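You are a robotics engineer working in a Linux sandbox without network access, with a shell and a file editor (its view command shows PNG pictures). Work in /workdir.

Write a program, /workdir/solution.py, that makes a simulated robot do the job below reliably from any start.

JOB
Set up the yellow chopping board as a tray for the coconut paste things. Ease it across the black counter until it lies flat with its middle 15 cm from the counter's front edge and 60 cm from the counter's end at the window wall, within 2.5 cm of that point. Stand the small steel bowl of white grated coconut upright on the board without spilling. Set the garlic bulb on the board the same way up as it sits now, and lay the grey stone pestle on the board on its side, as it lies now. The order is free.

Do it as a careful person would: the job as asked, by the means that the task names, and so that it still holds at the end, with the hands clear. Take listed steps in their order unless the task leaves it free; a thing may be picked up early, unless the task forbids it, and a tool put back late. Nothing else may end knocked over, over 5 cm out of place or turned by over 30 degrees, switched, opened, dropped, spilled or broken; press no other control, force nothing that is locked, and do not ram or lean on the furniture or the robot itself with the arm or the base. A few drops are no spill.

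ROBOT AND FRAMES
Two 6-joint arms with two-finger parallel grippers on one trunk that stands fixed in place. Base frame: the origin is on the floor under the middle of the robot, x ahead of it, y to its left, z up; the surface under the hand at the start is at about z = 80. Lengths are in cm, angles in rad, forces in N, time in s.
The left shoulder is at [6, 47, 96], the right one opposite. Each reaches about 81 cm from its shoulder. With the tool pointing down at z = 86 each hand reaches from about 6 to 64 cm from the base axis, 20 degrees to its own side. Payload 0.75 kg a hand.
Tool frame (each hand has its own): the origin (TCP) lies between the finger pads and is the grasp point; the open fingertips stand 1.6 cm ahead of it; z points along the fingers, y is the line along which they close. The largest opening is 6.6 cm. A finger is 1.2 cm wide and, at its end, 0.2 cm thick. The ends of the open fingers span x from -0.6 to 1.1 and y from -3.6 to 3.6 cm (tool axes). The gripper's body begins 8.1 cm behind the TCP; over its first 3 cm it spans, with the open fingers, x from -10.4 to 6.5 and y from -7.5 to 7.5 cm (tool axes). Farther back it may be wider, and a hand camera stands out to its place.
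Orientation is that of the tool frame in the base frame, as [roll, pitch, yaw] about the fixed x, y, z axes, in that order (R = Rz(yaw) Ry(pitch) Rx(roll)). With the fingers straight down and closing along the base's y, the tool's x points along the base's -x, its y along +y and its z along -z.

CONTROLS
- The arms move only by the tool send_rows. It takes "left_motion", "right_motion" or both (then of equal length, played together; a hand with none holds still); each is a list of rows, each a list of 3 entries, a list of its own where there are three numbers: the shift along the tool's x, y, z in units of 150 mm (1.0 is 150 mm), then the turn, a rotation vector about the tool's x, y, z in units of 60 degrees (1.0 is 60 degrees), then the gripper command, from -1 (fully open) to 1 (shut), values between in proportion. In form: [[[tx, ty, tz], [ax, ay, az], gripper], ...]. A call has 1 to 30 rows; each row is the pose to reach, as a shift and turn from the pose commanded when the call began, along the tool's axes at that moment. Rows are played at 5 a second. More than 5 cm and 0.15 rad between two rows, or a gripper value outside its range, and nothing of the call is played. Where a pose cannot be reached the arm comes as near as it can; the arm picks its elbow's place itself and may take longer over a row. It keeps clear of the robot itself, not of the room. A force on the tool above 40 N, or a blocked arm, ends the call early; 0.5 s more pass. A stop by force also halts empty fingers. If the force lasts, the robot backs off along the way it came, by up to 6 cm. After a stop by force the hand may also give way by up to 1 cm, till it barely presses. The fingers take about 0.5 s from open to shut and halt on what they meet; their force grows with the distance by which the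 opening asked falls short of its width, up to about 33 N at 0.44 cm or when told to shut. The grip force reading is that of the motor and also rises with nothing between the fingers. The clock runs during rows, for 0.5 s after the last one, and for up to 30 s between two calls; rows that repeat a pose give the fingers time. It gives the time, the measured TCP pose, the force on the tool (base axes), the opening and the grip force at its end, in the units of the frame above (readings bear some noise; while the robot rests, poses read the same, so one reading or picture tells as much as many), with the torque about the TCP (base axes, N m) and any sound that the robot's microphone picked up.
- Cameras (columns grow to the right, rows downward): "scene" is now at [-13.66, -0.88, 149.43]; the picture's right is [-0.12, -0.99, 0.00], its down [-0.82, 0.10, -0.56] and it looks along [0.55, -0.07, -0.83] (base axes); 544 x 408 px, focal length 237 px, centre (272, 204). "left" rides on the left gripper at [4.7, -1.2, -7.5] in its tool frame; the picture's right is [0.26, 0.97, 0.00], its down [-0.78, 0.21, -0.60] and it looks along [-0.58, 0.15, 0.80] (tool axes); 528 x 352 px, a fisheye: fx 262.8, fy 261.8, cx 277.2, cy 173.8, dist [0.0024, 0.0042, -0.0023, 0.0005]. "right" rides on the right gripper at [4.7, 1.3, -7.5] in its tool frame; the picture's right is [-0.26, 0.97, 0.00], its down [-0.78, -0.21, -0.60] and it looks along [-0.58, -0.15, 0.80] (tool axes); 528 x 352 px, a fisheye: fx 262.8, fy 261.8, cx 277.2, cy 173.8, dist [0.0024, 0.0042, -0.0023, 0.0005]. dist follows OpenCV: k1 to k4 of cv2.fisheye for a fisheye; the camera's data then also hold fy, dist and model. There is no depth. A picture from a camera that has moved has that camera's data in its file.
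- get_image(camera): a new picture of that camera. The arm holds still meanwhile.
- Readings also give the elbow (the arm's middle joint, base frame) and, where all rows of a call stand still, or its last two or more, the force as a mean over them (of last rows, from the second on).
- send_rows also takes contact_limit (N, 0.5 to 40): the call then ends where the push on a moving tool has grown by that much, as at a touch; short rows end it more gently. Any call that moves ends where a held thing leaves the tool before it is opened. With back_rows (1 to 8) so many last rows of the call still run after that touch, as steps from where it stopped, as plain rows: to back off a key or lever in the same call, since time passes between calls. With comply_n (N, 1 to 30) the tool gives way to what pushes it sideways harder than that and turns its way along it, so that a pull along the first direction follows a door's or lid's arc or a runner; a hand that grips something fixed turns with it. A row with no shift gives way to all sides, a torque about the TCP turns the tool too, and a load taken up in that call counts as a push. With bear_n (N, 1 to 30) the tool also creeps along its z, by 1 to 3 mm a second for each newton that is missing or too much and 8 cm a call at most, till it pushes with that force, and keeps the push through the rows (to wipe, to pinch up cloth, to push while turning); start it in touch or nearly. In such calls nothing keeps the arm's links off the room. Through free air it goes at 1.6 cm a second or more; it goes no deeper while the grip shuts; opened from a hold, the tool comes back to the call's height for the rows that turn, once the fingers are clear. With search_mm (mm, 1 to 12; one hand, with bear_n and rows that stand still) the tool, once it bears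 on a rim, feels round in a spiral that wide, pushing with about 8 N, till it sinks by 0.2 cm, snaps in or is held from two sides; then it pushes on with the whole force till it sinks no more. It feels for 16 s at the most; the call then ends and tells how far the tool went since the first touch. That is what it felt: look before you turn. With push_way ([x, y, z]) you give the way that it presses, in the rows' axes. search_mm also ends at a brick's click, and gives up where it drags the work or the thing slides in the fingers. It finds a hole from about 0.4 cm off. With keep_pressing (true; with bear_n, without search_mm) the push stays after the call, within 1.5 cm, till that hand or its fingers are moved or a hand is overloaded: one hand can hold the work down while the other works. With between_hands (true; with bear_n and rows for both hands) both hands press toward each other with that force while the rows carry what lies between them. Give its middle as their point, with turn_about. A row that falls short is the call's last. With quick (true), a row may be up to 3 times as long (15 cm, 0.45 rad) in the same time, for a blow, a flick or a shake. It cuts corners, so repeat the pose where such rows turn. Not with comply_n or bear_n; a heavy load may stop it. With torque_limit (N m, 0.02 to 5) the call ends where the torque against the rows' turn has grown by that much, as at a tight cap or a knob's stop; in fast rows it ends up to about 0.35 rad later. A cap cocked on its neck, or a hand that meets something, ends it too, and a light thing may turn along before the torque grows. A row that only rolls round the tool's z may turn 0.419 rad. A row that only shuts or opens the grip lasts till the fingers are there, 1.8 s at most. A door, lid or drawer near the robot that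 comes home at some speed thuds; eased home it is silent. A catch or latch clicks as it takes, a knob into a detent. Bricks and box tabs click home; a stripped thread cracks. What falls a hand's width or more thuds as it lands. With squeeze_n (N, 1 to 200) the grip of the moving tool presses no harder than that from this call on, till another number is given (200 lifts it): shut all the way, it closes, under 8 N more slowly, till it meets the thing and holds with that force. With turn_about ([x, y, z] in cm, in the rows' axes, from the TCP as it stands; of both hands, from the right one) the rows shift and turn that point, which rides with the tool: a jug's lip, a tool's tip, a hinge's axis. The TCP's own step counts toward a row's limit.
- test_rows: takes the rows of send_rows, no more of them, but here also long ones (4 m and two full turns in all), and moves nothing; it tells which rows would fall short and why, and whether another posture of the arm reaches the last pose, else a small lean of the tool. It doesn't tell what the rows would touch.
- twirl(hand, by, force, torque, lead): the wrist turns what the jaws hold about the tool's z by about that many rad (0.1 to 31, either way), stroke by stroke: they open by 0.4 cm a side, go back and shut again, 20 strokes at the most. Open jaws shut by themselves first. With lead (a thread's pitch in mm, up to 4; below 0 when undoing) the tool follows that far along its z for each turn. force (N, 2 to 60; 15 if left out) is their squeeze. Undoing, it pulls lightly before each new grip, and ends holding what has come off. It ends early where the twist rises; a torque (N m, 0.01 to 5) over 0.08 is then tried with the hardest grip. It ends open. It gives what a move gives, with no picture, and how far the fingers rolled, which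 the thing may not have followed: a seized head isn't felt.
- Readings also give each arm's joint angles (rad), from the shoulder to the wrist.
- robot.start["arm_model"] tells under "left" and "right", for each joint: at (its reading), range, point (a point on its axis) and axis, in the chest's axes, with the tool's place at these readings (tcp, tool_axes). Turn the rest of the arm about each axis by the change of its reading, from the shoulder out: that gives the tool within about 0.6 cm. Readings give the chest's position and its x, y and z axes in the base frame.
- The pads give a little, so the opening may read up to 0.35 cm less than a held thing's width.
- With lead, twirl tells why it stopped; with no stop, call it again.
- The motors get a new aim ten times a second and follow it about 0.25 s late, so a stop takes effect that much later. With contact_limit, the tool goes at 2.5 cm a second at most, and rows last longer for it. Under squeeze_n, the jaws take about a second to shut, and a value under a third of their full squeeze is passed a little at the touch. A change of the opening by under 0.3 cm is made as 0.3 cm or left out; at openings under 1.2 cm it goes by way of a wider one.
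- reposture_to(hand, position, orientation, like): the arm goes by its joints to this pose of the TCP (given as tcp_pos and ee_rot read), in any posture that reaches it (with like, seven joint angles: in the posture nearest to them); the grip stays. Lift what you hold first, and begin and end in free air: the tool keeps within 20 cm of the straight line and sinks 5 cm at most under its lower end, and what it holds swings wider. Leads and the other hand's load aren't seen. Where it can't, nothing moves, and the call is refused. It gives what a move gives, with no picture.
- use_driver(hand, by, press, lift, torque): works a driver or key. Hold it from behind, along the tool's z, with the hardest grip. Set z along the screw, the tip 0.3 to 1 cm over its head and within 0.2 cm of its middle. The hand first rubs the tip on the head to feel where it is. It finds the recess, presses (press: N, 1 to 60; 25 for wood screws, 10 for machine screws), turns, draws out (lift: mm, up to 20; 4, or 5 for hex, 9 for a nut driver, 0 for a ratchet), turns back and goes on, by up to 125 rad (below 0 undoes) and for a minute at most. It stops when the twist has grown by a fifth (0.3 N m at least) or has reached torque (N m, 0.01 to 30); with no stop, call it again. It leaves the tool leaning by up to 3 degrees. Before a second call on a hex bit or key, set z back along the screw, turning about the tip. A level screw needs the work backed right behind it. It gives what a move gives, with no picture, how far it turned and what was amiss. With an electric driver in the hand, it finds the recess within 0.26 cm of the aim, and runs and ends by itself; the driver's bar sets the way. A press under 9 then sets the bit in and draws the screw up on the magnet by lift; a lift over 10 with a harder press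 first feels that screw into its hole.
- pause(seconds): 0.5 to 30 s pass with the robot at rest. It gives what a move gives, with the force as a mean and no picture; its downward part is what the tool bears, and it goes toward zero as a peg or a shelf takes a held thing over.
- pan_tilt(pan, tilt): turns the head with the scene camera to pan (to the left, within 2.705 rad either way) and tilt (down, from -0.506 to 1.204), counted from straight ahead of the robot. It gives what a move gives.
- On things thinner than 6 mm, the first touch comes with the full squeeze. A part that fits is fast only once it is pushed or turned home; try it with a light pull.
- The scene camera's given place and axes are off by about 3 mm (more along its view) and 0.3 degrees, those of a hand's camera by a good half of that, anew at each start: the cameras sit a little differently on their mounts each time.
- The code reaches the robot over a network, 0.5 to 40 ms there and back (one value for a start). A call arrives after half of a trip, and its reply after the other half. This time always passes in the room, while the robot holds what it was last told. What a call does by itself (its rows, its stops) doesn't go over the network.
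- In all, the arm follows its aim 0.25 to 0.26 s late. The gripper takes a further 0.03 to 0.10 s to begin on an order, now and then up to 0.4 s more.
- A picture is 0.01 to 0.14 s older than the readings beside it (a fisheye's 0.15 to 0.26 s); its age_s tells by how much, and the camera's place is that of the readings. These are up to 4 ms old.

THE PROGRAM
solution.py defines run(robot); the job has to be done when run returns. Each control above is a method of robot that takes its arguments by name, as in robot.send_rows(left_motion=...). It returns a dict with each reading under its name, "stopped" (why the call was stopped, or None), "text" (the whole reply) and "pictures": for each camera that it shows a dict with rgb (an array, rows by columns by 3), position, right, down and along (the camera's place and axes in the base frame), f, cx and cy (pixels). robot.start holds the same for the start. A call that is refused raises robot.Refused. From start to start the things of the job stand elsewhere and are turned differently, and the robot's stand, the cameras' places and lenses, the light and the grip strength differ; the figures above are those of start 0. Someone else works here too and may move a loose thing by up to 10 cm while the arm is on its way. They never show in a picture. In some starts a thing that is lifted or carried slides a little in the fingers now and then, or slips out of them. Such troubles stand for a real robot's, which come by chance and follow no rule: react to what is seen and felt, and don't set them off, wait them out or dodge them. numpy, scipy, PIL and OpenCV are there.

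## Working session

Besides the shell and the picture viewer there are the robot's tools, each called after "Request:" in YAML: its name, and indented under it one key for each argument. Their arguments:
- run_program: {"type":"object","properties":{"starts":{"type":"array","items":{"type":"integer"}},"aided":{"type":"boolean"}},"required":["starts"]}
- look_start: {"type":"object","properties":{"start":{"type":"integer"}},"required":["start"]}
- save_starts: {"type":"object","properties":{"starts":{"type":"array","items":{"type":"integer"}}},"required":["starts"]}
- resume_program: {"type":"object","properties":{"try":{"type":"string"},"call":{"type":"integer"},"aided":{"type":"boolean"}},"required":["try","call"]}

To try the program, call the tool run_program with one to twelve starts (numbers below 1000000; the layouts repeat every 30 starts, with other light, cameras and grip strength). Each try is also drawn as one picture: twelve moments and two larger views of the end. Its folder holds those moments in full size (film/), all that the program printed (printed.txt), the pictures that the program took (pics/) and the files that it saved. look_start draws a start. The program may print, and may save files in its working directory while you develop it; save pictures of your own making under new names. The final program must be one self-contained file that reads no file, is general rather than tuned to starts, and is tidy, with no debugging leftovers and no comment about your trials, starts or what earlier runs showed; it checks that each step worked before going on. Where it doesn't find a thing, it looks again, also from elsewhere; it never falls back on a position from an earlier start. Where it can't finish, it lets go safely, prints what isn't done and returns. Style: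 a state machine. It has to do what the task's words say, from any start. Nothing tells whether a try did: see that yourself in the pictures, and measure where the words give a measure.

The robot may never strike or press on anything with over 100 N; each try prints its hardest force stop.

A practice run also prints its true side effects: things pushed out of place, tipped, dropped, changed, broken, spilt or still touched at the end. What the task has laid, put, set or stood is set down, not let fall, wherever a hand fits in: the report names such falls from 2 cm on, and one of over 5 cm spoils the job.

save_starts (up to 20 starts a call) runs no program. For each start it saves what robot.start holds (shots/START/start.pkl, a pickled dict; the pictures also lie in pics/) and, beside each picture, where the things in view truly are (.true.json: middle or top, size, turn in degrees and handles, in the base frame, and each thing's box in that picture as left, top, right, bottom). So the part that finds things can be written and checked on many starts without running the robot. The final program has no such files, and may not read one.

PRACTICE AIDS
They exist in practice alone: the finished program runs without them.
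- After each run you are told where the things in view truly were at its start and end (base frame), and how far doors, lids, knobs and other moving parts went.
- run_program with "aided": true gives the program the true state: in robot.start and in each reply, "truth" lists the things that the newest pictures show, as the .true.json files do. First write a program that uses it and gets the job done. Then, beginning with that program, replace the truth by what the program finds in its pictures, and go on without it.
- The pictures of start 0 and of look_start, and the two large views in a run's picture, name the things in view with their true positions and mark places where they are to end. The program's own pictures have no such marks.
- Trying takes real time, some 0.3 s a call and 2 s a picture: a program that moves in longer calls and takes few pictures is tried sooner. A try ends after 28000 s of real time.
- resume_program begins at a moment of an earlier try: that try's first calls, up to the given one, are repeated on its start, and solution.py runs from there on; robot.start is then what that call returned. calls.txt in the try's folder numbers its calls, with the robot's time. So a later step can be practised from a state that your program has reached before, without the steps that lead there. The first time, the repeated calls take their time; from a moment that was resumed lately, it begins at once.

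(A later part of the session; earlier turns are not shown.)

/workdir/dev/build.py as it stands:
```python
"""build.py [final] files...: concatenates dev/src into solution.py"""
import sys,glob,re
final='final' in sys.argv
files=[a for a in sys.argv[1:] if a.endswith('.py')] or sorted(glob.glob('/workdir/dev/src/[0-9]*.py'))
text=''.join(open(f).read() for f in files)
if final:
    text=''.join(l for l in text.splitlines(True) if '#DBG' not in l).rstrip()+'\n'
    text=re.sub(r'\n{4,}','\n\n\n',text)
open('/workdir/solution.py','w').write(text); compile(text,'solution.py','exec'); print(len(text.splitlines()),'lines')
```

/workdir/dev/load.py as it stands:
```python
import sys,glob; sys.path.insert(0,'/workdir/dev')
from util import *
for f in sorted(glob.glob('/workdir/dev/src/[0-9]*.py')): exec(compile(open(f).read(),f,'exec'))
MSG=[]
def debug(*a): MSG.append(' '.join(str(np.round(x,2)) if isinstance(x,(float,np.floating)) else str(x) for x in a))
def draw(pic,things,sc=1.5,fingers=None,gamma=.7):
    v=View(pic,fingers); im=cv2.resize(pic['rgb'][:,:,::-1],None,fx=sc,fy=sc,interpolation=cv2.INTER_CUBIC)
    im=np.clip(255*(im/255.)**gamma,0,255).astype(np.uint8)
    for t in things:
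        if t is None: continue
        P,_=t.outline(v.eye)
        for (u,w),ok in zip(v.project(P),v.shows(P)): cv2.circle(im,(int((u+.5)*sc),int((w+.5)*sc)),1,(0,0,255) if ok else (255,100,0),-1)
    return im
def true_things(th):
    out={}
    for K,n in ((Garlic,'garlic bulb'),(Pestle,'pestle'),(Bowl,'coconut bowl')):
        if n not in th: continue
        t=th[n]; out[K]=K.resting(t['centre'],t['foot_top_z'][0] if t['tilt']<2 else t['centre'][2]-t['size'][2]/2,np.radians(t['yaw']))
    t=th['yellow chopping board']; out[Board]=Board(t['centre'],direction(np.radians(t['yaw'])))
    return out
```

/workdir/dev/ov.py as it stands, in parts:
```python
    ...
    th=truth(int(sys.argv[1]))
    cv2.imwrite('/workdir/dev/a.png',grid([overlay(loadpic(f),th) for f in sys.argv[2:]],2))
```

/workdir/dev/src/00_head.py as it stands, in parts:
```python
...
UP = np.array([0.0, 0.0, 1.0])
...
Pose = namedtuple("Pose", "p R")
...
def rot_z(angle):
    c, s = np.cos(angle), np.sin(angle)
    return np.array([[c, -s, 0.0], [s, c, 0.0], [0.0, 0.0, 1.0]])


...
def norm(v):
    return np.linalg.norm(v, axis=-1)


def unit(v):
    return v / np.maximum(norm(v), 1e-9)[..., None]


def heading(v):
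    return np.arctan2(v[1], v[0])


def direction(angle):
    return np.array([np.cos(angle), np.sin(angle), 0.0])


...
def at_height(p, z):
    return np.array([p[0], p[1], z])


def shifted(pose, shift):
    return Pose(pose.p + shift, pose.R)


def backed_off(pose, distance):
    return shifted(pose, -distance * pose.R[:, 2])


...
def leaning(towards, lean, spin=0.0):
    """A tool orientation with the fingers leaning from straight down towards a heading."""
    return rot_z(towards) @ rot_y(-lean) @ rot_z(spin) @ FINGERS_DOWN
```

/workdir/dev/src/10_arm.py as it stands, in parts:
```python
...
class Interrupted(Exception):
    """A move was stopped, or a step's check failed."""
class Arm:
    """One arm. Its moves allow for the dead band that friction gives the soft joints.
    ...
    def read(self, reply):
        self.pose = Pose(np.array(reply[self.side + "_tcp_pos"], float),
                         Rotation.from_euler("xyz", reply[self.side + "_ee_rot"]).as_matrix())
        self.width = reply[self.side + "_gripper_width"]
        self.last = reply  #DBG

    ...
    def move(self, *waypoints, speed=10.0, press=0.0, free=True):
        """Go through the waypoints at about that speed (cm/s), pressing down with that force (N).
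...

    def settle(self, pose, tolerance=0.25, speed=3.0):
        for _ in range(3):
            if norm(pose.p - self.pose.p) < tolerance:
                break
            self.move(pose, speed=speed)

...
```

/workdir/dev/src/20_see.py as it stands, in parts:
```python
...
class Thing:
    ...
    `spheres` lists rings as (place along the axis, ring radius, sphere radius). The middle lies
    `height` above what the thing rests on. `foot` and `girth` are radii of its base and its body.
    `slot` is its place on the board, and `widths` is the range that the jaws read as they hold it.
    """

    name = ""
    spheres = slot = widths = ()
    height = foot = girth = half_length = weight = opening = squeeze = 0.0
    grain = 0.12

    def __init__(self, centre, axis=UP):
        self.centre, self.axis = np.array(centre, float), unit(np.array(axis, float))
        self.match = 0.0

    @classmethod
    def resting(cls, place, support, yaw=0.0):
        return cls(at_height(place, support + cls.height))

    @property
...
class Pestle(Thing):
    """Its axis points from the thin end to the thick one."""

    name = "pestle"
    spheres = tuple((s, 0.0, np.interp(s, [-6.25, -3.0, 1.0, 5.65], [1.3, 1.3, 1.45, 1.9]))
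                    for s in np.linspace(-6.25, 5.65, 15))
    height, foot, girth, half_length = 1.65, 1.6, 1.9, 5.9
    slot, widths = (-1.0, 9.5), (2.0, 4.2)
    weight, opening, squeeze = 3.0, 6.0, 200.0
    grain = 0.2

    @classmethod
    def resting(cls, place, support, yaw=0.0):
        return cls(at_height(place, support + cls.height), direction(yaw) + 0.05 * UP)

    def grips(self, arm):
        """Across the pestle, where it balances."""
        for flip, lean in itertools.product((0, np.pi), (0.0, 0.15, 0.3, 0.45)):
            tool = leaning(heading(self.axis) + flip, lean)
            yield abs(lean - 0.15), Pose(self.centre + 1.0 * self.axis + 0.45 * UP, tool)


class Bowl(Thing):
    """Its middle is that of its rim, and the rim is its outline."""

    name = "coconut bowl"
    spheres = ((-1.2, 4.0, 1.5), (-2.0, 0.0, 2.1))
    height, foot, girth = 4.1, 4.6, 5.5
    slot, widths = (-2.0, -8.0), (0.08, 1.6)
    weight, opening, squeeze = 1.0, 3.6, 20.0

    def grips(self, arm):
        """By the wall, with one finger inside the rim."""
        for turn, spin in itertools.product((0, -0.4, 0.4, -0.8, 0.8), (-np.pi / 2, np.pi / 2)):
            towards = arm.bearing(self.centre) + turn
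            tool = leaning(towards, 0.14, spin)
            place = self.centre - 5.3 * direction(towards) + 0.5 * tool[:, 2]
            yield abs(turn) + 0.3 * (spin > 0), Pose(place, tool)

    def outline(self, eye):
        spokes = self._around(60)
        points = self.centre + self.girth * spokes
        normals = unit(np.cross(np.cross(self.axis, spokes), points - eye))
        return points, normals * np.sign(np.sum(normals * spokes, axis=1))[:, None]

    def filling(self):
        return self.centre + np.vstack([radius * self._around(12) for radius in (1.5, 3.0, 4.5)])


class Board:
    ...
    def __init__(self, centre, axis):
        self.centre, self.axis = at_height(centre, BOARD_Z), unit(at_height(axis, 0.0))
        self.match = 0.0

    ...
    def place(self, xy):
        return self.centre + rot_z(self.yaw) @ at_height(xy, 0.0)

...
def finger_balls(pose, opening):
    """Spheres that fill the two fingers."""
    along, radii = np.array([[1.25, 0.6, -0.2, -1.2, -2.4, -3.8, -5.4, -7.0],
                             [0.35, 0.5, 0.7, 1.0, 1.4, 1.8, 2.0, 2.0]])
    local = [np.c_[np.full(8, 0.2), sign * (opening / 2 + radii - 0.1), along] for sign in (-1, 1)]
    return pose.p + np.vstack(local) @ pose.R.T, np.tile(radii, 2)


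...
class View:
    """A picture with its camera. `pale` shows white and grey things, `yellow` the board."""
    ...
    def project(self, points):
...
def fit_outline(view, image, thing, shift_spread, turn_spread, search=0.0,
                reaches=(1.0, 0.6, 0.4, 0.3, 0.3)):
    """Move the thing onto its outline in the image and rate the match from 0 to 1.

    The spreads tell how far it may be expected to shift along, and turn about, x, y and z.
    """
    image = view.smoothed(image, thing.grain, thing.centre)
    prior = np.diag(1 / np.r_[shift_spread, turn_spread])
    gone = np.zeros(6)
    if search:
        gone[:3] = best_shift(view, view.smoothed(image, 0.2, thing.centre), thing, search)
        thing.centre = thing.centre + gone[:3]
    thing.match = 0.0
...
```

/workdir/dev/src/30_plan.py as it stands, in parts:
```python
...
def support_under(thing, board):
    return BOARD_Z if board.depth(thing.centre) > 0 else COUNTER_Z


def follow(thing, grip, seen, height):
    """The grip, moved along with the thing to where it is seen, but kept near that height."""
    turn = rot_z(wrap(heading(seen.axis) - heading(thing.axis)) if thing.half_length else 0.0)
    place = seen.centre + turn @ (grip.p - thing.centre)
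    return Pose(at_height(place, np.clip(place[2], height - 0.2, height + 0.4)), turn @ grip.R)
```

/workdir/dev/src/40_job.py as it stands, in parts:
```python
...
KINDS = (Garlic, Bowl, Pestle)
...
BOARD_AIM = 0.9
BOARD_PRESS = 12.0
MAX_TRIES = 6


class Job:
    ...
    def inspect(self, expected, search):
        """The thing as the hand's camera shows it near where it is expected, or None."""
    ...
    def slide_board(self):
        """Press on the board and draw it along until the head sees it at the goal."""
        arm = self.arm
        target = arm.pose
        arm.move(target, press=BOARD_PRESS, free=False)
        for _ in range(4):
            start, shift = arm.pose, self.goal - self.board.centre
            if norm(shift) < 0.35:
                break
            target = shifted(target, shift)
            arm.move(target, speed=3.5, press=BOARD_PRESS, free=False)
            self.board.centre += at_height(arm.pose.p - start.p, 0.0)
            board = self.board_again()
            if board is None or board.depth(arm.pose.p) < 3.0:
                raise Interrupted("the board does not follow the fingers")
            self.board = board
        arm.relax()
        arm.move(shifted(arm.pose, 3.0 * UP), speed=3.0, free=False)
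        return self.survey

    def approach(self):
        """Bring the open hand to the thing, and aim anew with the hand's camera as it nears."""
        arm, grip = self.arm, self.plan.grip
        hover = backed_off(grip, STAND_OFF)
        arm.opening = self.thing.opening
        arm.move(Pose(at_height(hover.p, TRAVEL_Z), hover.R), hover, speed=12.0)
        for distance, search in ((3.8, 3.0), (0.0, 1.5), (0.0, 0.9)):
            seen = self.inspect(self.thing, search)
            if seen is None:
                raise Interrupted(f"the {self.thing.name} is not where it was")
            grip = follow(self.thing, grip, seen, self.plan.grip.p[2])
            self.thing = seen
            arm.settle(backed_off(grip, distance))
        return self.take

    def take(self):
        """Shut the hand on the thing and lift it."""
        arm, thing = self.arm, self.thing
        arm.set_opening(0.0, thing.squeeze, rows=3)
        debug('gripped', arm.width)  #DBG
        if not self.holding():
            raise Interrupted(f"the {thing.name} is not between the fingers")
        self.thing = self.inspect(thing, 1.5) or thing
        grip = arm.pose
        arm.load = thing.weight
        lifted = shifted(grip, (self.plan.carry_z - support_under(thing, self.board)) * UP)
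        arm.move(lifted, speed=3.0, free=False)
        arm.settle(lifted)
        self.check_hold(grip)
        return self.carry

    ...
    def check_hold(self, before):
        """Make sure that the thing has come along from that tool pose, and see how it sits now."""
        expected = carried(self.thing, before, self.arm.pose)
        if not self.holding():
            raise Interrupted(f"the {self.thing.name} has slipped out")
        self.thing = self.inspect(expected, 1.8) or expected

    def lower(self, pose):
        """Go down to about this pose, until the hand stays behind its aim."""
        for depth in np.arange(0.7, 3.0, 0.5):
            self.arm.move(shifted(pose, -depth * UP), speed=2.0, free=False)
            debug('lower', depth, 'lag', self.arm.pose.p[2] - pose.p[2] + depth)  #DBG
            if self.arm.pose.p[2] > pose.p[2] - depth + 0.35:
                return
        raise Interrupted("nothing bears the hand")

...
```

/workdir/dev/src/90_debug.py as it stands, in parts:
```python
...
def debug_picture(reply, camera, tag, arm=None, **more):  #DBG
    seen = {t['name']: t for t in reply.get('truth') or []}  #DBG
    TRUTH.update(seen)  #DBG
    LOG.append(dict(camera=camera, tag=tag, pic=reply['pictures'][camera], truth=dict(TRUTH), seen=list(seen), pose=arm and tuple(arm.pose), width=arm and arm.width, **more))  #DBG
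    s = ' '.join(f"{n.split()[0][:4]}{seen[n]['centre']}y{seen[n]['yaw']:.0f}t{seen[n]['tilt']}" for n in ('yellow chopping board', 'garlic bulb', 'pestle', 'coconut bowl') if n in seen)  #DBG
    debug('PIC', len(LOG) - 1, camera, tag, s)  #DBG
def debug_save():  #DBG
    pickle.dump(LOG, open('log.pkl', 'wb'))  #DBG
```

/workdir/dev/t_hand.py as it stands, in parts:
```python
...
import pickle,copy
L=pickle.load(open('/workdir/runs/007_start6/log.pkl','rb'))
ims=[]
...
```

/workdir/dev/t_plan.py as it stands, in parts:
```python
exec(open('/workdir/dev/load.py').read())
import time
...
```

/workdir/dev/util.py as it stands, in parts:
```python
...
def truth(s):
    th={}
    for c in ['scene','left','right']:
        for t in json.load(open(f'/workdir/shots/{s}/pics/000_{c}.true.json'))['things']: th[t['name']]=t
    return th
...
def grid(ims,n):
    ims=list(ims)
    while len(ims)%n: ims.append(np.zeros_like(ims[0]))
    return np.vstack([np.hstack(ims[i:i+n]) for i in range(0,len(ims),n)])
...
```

View /workdir/runs/008_start0/film.png

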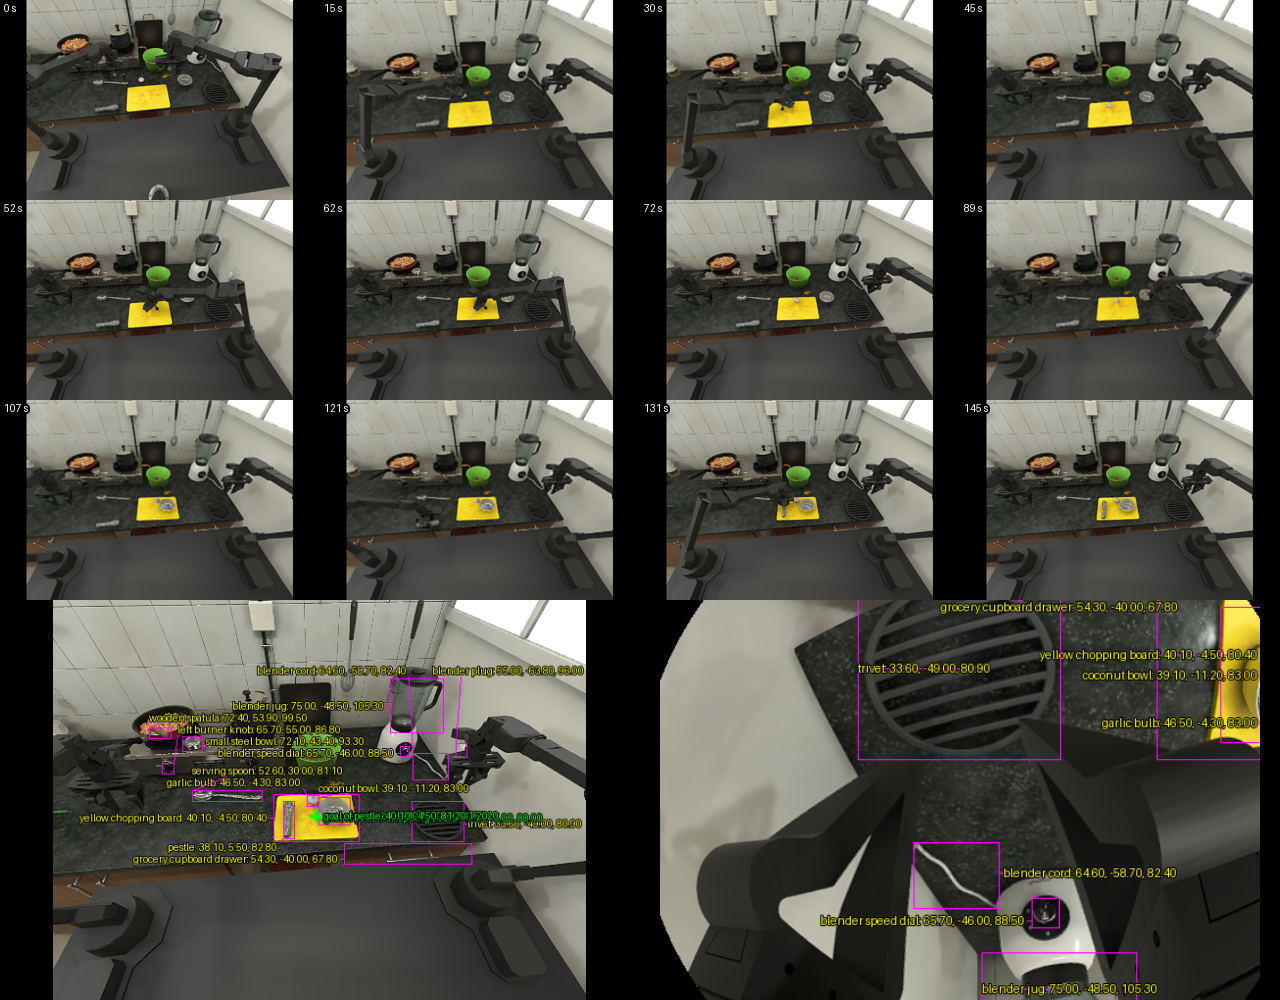

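```bash
cd /workdir/dev; cat > vlog.py <<'E'
"""vlog.py run scale ncol idx...: pictures of a log with the refit outline"""
exec(open('/workdir/dev/load.py').read())
import pickle
run=sorted(glob.glob(f'/workdir/runs/{sys.argv[1]}*'))[0]
L=pickle.load(open(run+'/log.pkl','rb')); ims=[]
NAMES={k.name:k for k in KINDS}
for i in map(int,sys.argv[4:]):
    e=L[i]; things=[]; f=None
    if e['camera']!='scene' and e.get('expected'):
        f=finger_balls(Pose(*e['pose']),e['width']); v=View(e['pic'],f); t=NAMES[e['tag']](*e['expected'])
        fit_outline(v,v.pale,t,[2,2,.6],[.1,.1,.2],2.0); things=[t]; print(i,t.centre,t.axis,round(t.match,2))
    im=draw(e['pic'],things,float(sys.argv[2]),f); cv2.putText(im,str(i),(5,18),0,.6,(0,0,255),2); ims.append(im)
H=max(i.shape[0] for i in ims); W=max(i.shape[1] for i in ims)
cv2.imwrite('/workdir/dev/a.png',grid([np.pad(i,((0,H-i.shape[0]),(0,W-i.shape[1]),(0,0))) for i in ims],int(sys.argv[3])))
E
python vlog.py 008 0.95 3 25 26 27 30 33 20 1 3 6
```

```text
25 [28.59 28.72 81.12] [ 0.03 -1.    0.05] 0.99
26 [28.61 28.55 81.31] [ 0.03 -1.    0.03] 0.97
27 [28.76 27.52 81.28] [ 0.04 -1.   -0.01] 0.91
30 [40.03  5.3  84.59] [ 1.   -0.04 -0.04] 1.0
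33 [38.57  5.65 82.91] [ 1.   -0.07 -0.04] 1.0
20 [ 37.94 -12.11  87.07] [0.12 0.   0.99] 0.9
1 [52.49  6.1  81.34] [-0.09 -0.01  1.  ] 1.0
3 [52.63  6.03 81.49] [-0.08 -0.02  1.  ] 1.0
6 [42.12  2.79 83.45] [-0.07 -0.06  1.  ] 0.83
```

View /workdir/dev/a.png

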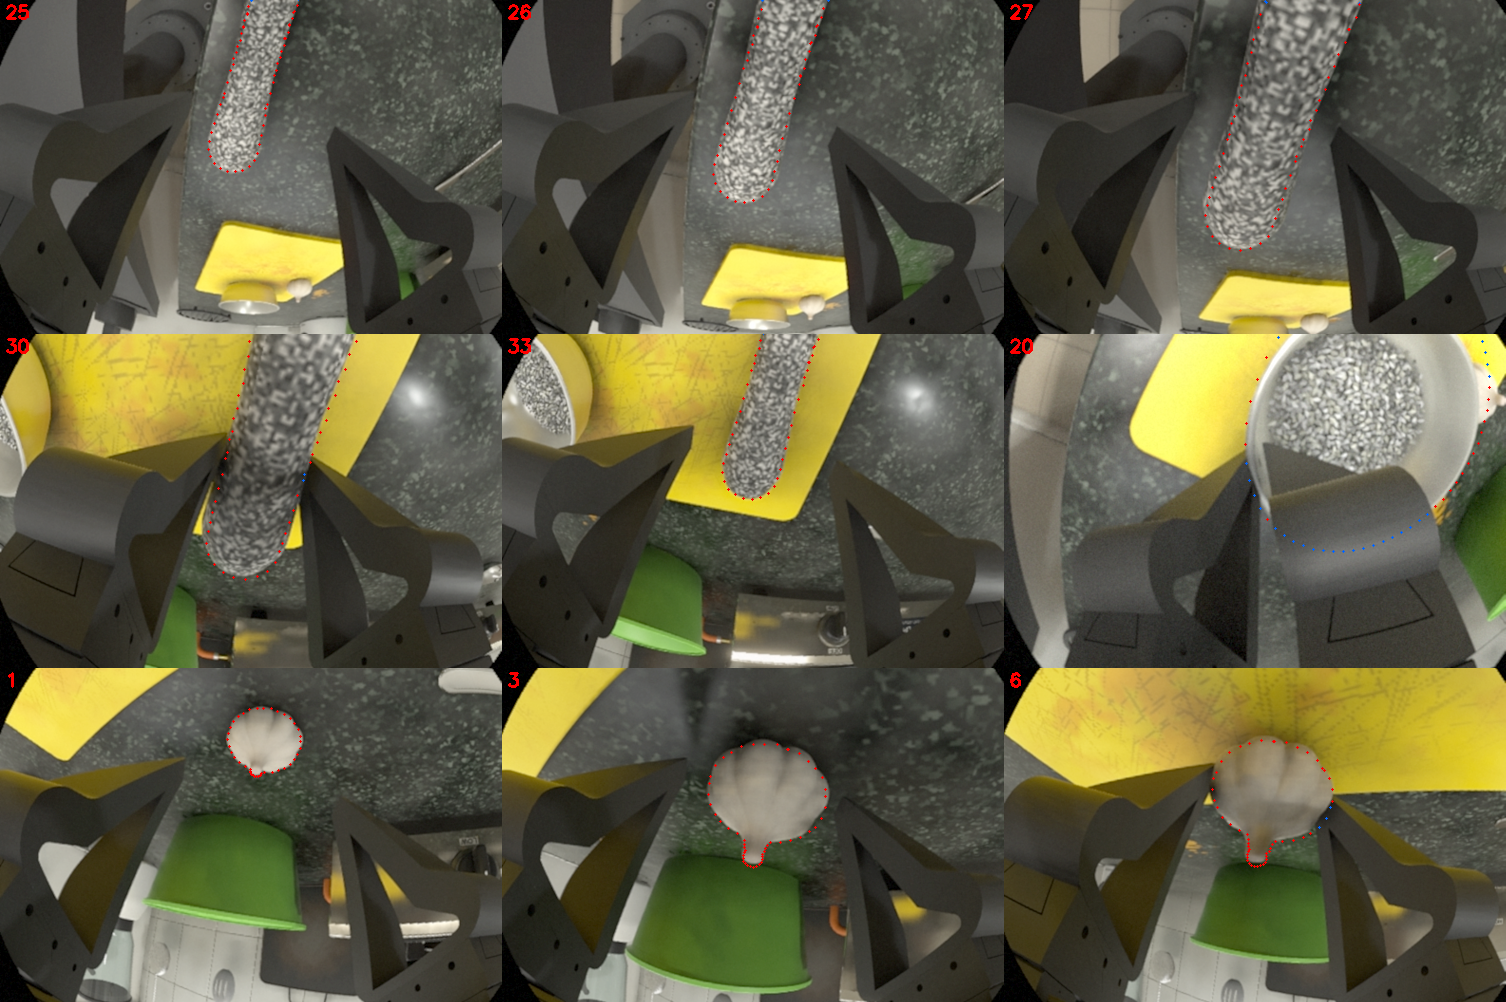

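```bash
cd /workdir/dev; cat > e6.py <<'E'


def run(robot):
    A={s:Arm(robot,s) for s in ('left','right')}
    def pic(c,tag,arm=None): debug_picture(robot.get_image(camera=c),c,tag,arm)
    T=lambda n:np.array(TRUTH[n]['centre'])
    pic('scene','s')
    a=A['left']; p=T('pestle'); R=leaning(np.radians(3),-0.5)
    for h in (9,4):
        cam=np.array([4.7,-1.2,-7.5]); g=Pose(at_height(p-R@cam,p[2]+h+1),R); a.move(g); pic('left','p',a)
    a.move(shifted(a.pose,8*UP))
    debug_save()
E
python build.py src/00_head.py src/10_arm.py src/20_see.py src/90_debug.py e6.py
```

```text
670 lines
```

Request:
run_program:
  starts: [11]
  aided: true

```text
start 11: the program ran to its end; ended at 7 s after 6 calls; force stops 0; side effects: none; picture: runs/009_start11/film.png
truly, at the start (base frame, cm): yellow chopping board middle [34.8, 2.8, 80.4], turned 0.0 degrees; counter front strip top [38.0, 40.0, 80.0], turned -90.0 degrees; coconut bowl middle [39.1, -30.9, 82.1], turned 7.0 degrees; garlic bulb middle [52.6, -0.4, 82.1], turned -145.0 degrees; pestle middle [42.9, 30.4, 81.9], turned -80.0 degrees; right burner knob middle [65.7, 20.6, 86.8], turned to 0.0 degrees (shut 0.0, open 180.0); serving spoon middle [52.7, 30.0, 81.1], turned 86.0 degrees; green plastic basin middle [69.2, -7.5, 85.6], turned -90.0 degrees; trivet middle [33.7, -49.0, 80.9], turned -90.0 degrees; potato middle [71.4, -4.5, 82.5], turned -70.0 degrees
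truly, at the end (base frame, cm): yellow chopping board middle [34.8, 2.8, 80.4], turned 0.0 degrees; counter front strip top [38.0, 40.0, 80.0], turned -90.0 degrees; coconut bowl middle [39.1, -30.9, 82.1], turned 7.0 degrees; garlic bulb middle [52.6, -0.4, 82.1], turned -145.0 degrees; pestle middle [42.9, 30.4, 81.9], turned -80.0 degrees; serving spoon middle [52.7, 30.0, 81.1], turned 86.0 degrees; right burner knob middle [65.7, 20.6, 86.8], turned to 0.0 degrees (shut 0.0, open 180.0); left burner knob middle [65.7, 55.0, 86.8], turned to 0.0 degrees (shut 0.0, open 180.0); green plastic basin middle [69.2, -7.5, 85.6], turned -90.0 degrees; pan support middle [82.6, 21.0, 93.2], turned -90.0 degrees; black cooking pot middle [82.4, 19.3, 100.2], turned -20.0 degrees; trivet middle [33.7, -49.0, 80.9], turned -90.0 degrees; steel pot lid middle [82.4, 19.3, 107.4], turned -90.0 degrees; potato middle [71.4, -4.5, 82.5], turned -70.0 degrees; red frying pan middle [74.9, 59.6, 97.8], turned 155.0 degrees
truly, parts that move: right burner knob turns from 0 (shut) to 180 (open) degrees: 0 at the start, 0 to 0 on the way, 0 at the end; left burner knob turns from 0 (shut) to 180 (open) degrees: 0 at the start, 0 to 0 on the way, 0 at the end
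```

```bash
cd /workdir/dev; cat > t_prof.py <<'E'
exec(open('/workdir/dev/load.py').read())
import pickle
L=pickle.load(open('/workdir/runs/009_start11/log.pkl','rb')); ims=[]
for e in L[1:]:
    t=true_things(e['truth'])[Pestle]; v=View(e['pic'])
    fit_outline(v,v.pale,t,[2,2,.15],[.05,.05,.2],2.0); print(t.centre,t.axis,e['truth']['pestle'])
    side=unit(np.cross(t.axis,t.centre-v.eye)); S=np.arange(-9,9,.025); W=np.arange(-3,3,.025)
    P=t.centre+S[None,:,None]*t.axis+W[:,None,None]*side
    uv=v.project(P).astype(np.float32); im=cv2.remap(e['pic']['rgb'][:,:,::-1].copy(),uv[...,0],uv[...,1],cv2.INTER_CUBIC)
    im=np.clip(255*(im/255.)**.7,0,255).astype(np.uint8); im=cv2.resize(im,None,fx=2,fy=2)
    for s in range(-8,9): cv2.line(im,(int((s+9)*80),0),(int((s+9)*80),25),(0,255,255)); cv2.putText(im,str(s),(int((s+9)*80)+3,20),0,.5,(0,255,255))
    for w in np.arange(-2,2.1,.5): cv2.line(im,(0,int((w+3)*80)),(1440,int((w+3)*80)),(0,200,0)) if abs(w)>.9 else 0
    for a,_,r in Pestle.spheres:
        for sg in (-1,1): cv2.circle(im,(int((a+9)*80),int((sg*r+3)*80)),3,(0,0,255),-1)
    ims.append(im)
cv2.imwrite('a.png',np.vstack(ims))
E
python t_prof.py
```

```text
[43.17 31.14 81.64] [ 0.13 -0.99  0.05] {'name': 'pestle', 'centre': [42.9, 30.4, 81.9], 'size': [15.1, 3.9, 3.9], 'yaw': -80.0, 'tilt': 0, 'foot_top_z': [80.0, 83.9], 'handles': [[42.4, 33.3, 81.6]]}
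[42.87 31.16 81.6 ] [ 0.13 -0.99  0.  ] {'name': 'pestle', 'centre': [42.9, 30.4, 81.9], 'size': [15.1, 3.9, 3.9], 'yaw': -80.0, 'tilt': 0, 'foot_top_z': [80.0, 83.9], 'handles': [[42.4, 33.3, 81.6]]}
```

View /workdir/dev/a.png

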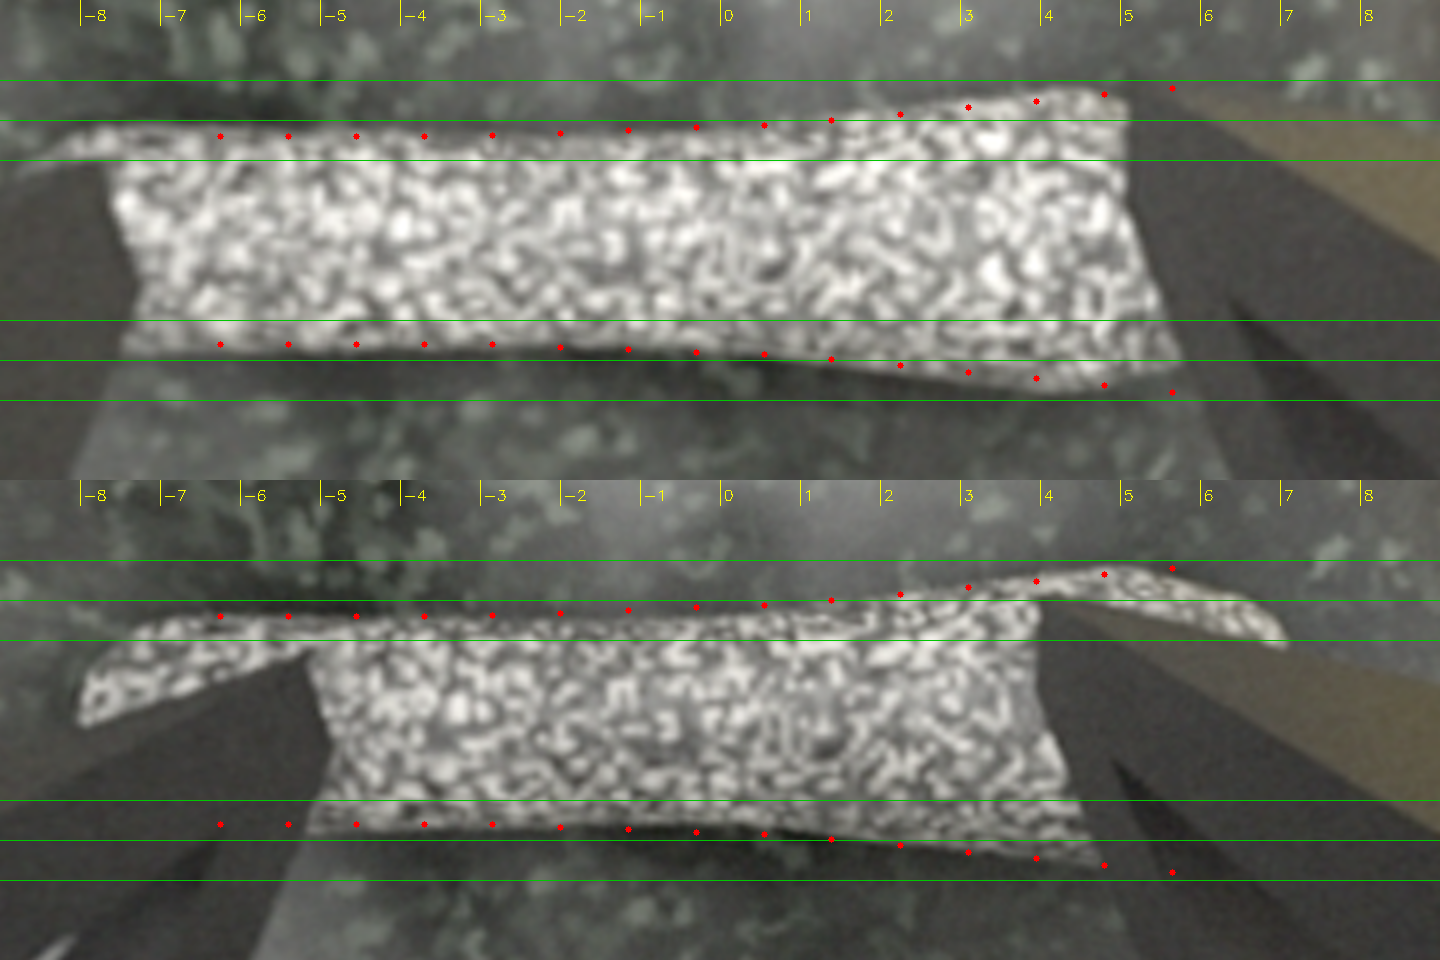

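```bash
cd /workdir/dev; python - <<'E'
s=open('src/20_see.py').read()
old=s[s.index("    spheres = tuple((s, 0.0, np.interp"):s.index("    height, foot, girth, half_length = 1.65")]
s=s.replace(old,'''    spheres = [(s, 0.0, np.interp(s, [-6.25, -2.0, 0.3, 5.2, 6.15], [1.33, 1.28, 1.32, 1.92, 1.4]))
               for s in np.r_[np.linspace(-6.25, 5.2, 14), 6.15]]
''')
s=s.replace("height, foot, girth = 4.1, 4.6, 5.5","height, foot, girth = 4.2, 4.6, 5.55")
open('src/20_see.py','w').write(s)
E
cat > t_hand2.py <<'E'
exec(open('/workdir/dev/load.py').read())
import pickle
NAMES={k.name:k for k in KINDS}
for run in sys.argv[2:]:
  for d in sorted(glob.glob(f'/workdir/runs/{run}*')):
    L=pickle.load(open(d+'/log.pkl','rb'))
    for i,e in enumerate(L):
        if e['camera']=='scene' or not e.get('expected') or sys.argv[1] not in e['tag']: continue
        K=NAMES[e['tag']]; T=true_things(e['truth'])[K]; pose=Pose(*e['pose']); v=View(e['pic'],finger_balls(pose,e['width']))
        t=K(*e['expected']); fit_outline(v,v.pale,t,[2,2,.6],[.1,.1,.2],2.0)
        print(d[-10:],i,'err',t.centre-T.centre,'along %.2f'%((t.centre-T.centre)@T.axis),'ax',t.axis,'m %.2f'%t.match,'w',e['width'])
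E
python t_hand2.py pestle 008; python t_hand2.py bowl 008
```

```text
008_start0 25 err [-0.02 -0.37 -0.24] along 0.35 ax [ 0.03 -1.    0.09] m 0.98 w 6.04
008_start0 26 err [-0.01 -0.71 -0.1 ] along 0.70 ax [ 0.03 -1.    0.05] m 0.97 w 6.04
008_start0 27 err [ 0.17 -2.12 -0.28] along 2.11 ax [ 0.04 -1.   -0.01] m 0.89 w 6.04
008_start0 28 err [ 0.16 -1.54 -0.06] along 1.54 ax [ 0.05 -1.    0.  ] m 0.87 w 3.16
008_start0 29 err [ 0.29 -1.6  -0.06] along 1.61 ax [ 0.06 -1.    0.02] m 0.80 w 3.16
008_start0 30 err [ 1.61 -0.01  0.4 ] along 1.63 ax [ 1.   -0.03 -0.04] m 1.00 w 3.16
008_start0 32 err [1.51 0.05 0.35] along 1.52 ax [ 1.   -0.04 -0.06] m 1.00 w 3.16
008_start0 33 err [0.18 0.14 0.69] along 0.20 ax [ 1.   -0.07 -0.01] m 1.00 w 6.04
008_start0 15 err [-0.74 -0.36  0.04] along 0.04 ax [0.03 0.01 1.  ] m 0.97 w 3.59
008_start0 16 err [-0.58 -0.31  0.18] along 0.18 ax [0.04 0.02 1.  ] m 0.96 w 3.59
008_start0 17 err [-0.44 -0.09  0.17] along 0.17 ax [0.08 0.02 1.  ] m 0.88 w 3.59
008_start0 18 err [-0.42 -0.27  0.23] along 0.23 ax [0.04 0.02 1.  ] m 0.92 w 0.35
008_start0 19 err [-0.35 -0.24 -0.03] along -0.03 ax [0.01 0.03 1.  ] m 0.94 w 0.35
008_start0 20 err [-0.55 -0.35  0.84] along 0.84 ax [ 0.11 -0.01  0.99] m 0.90 w 0.31
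008_start0 22 err [-0.47 -0.7   0.32] along 0.32 ax [-0.03 -0.06  1.  ] m 0.99 w 0.23
008_start0 23 err [-0.48 -0.93  0.25] along 0.25 ax [0.03 0.02 1.  ] m 0.92 w 3.63
```

```bash
cd /workdir/dev; cat > t_hand3.py <<'E'
exec(open('/workdir/dev/load.py').read())
import pickle
E=[]
for d,idx in (('008_start0',(25,26,27,28,29,30,32,33)),('007_start6',(19,20,21,22,23,24,25))):
    L=pickle.load(open(f'/workdir/runs/{d}/log.pkl','rb')); E+=[L[i] for i in idx]
base=list(Pestle.spheres)
for shrink,zs,ts in ((0,.6,.1),(0,.08,.1),(0,.08,.02),(.07,.6,.1),(.07,.15,.04),(.07,.08,.02),(.13,.15,.04)):
    Pestle.spheres=[(a,b,r-shrink) for a,b,r in base]; out=[]; ms=[]
    for e in E:
        T=true_things(e['truth'])[Pestle]; v=View(e['pic'],finger_balls(Pose(*e['pose']),e['width']))
        t=Pestle(T.centre+[.5,.5,0],T.axis); fit_outline(v,v.pale,t,[2,2,zs],[ts,ts,.2],2.0); out.append((t.centre-T.centre)@T.axis); ms.append(t.match)
    print(shrink,zs,ts,np.round(out,1),round(min(ms),2))
E
python t_hand3.py
```

```text
0 0.6 0.1 [ 0.3  0.5  0.8  0.5  0.4  1.1  1.1 -0.1  0.1  0.8  0.2 -0.4  0.9  1.2  0.1] 0.83
0 0.08 0.1 [ 0.3  0.5  0.8  0.9  0.5  1.9  1.8 -0.2 -0.1  0.4  0.1 -0.6  1.6  1.7  0.8] 0.8
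0 0.08 0.02 [ 0.4  0.6  0.9  1.1  0.8  1.6  1.1  0.2 -0.1  0.3  0.1 -0.3  1.4  1.5  0.7] 0.84
0.07 0.6 0.1 [ 0.1  0.2  0.3  0.5  0.4  0.8  0.5 -0.3 -0.2  0.4  0.  -0.5  0.8  0.8 -0.1] 0.85
0.07 0.15 0.04 [ 0.3  0.4  0.6  0.7  0.8  0.7  0.3 -0.1 -0.1  0.4  0.2 -0.4  1.6  1.6  0.4] 0.87
0.07 0.08 0.02 [ 0.3  0.5  0.8  0.9  1.   1.1  0.7  0.3 -0.1  0.3  0.2 -0.2  1.5  1.6  0.7] 0.84
0.13 0.15 0.04 [ 0.1  0.5  0.5  0.4  0.6  0.2 -0.2 -0.  -0.2  0.3  0.   0.1  1.2  1.7  0.1] 0.85
```

```bash
cd /workdir/dev; python - <<'E'
s=open('src/20_see.py').read()
s=s.replace("[1.33, 1.28, 1.32, 1.92, 1.4]","[1.27, 1.22, 1.26, 1.86, 1.35]")
s=s.replace("slot, widths = (-1.0, 9.5), (2.0, 4.2)","slot, widths = (0.0, 10.0), (2.0, 4.2)")
s=s.replace("    grain = 0.12\n\n    def __init__(self, centre, axis=UP):","    grain, doubt = 0.12, 0.7\n\n    def __init__(self, centre, axis=UP):")
s=s.replace("    grain = 0.2\n","    grain, doubt = 0.2, 1.6\n")
open('src/20_see.py','w').write(s)
s=open('src/10_arm.py').read()
s=s.replace('''    def settle(self, pose, tolerance=0.25, speed=3.0):
        for _ in range(3):''','''    def settle(self, pose, tolerance=0.35, speed=3.0):
        for _ in range(2):''')
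open('src/10_arm.py','w').write(s)
s=open('src/40_job.py').read()
old=s[s.index("        for distance, search in ((3.8"):s.index("        return self.take")]
s=s.replace(old,'''        expected = first = self.thing
        for distance, search in ((3.8, 3.0), (0.0, 1.5), (0.0, 1.2)):
            seen = self.inspect(expected, search)
            if seen is None:
                raise Interrupted(f"the {self.thing.name} is not where it was")
            grip = follow(first, self.plan.grip, seen)
            self.thing, expected = seen, seen if expected is first else expected
            arm.settle(backed_off(grip, distance))
''')
s=s.replace('''        self.thing = self.inspect(thing, 1.5) or thing
        grip = arm.pose
''','''        seen, grip = self.inspect(thing, 1.5) or thing, arm.pose
        thing = self.thing = thing.resting(seen.centre, support_under(thing, self.board),
                                           heading(seen.axis))
''')
s=s.replace("(self.plan.carry_z - support_under(thing, self.board))","(self.plan.carry_z - thing.support)")
s=s.replace('''        self.thing = self.inspect(expected, 1.8) or expected
''','''        seen = self.inspect(expected, 1.8) or expected
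        self.thing = seen if norm(seen.centre - expected.centre) > seen.doubt else expected
''')
s=s.replace("np.arange(0.7, 3.0, 0.5)","np.arange(0.55, 3.0, 0.45)").replace("depth + 0.35:","depth + 0.3:")
s=s.replace("if norm(shift) < 0.35:","if norm(shift) < 0.6:")
s=s.replace('''        target = arm.pose
        arm.move(target, press=BOARD_PRESS, free=False)
''','''        arm.move(arm.pose, press=BOARD_PRESS, free=False)
        target = shifted(arm.pose, BOARD_LAG * unit(self.goal - self.board.centre))
''')
s=s.replace("BOARD_PRESS = 12.0\n","BOARD_PRESS = 12.0\nBOARD_LAG = 0.9\n").replace("speed=3.5, press","speed=3.0, press")
open('src/40_job.py','w').write(s)
s=open('src/30_plan.py').read()
s=s.replace('''def follow(thing, grip, seen, height):
    """The grip, moved along with the thing to where it is seen, but kept near that height."""''','''def follow(thing, grip, seen):
    """The grip, moved along with the thing to where it is seen, but kept near its height."""''')
s=s.replace("np.clip(place[2], height - 0.2, height + 0.4)","np.clip(place[2], grip.p[2] - 0.2, grip.p[2] + 0.4)")
open('src/30_plan.py','w').write(s)
E
cat > summ.py <<'E'
"""summ.py runprefix...: one block per run"""
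exec(open('/workdir/dev/load.py').read())
import pickle,re
NM={'garlic bulb':'g','coconut bowl':'b','pestle':'p'}
for run in sys.argv[1:]:
  for d in sorted(glob.glob(f'/workdir/runs/{run}*'),key=lambda d:(d.split('/')[-1][:3],int(d.split('start')[-1]))):
    notes=open(d+'/notes.txt').read().split('\n'); s=int(d.split('start')[-1])
    seq=''; 
    for l in notes:
        if l.startswith('plan'): seq+=l[5].upper() if 'None' not in l else '!'+l[5]
        if l=='STATE touch_board': seq+='S'
    F=max([norm(np.array(eval(m))) for l in notes for m in re.findall(r' F (\[.*?\])',l)] or [0])
    ms={k:[float(re.search(r' m ([\d.]+)',l).group(1)) for l in notes if l.startswith('inspect '+k)] for k in NM}
    line=f"{d.split('/')[-1]} {seq} Fmax{F:.0f} minm "+' '.join(f"{NM[k]}{min(v):.2f}" for k,v in ms.items() if v)
    L=pickle.load(open(d+'/log.pkl','rb')); th=L[-1]['truth']
    if th:
        g=np.array(truth(s%30)['counter front strip']['top'])+[2,-45,0] if s%30<20 else np.array(th['counter front strip']['top'])+[2,-45,0]
        b=th['yellow chopping board']; B=Board(b['centre'],direction(np.radians(b['yaw'])))
        line+=f" | board {(B.centre-g)[:2].round(1)} y{b['yaw']:.0f}"
        for k in NM: line+=f" {NM[k]}{((np.array(th[k]['centre'])-B.centre)@rot_z(B.yaw))[:2].round(1)}t{th[k]['tilt']}/{max(e['truth'][k]['tilt'] for e in L if k in e['truth'])}"
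    print(line.replace('  ',' ').replace('[ ','['))
    for l in notes:
        if l.startswith(('TROUBLE','STOPPED','TEXT','BOARD')): print('    ',l[:170])
E
python build.py
```

```text
1108 lines
```

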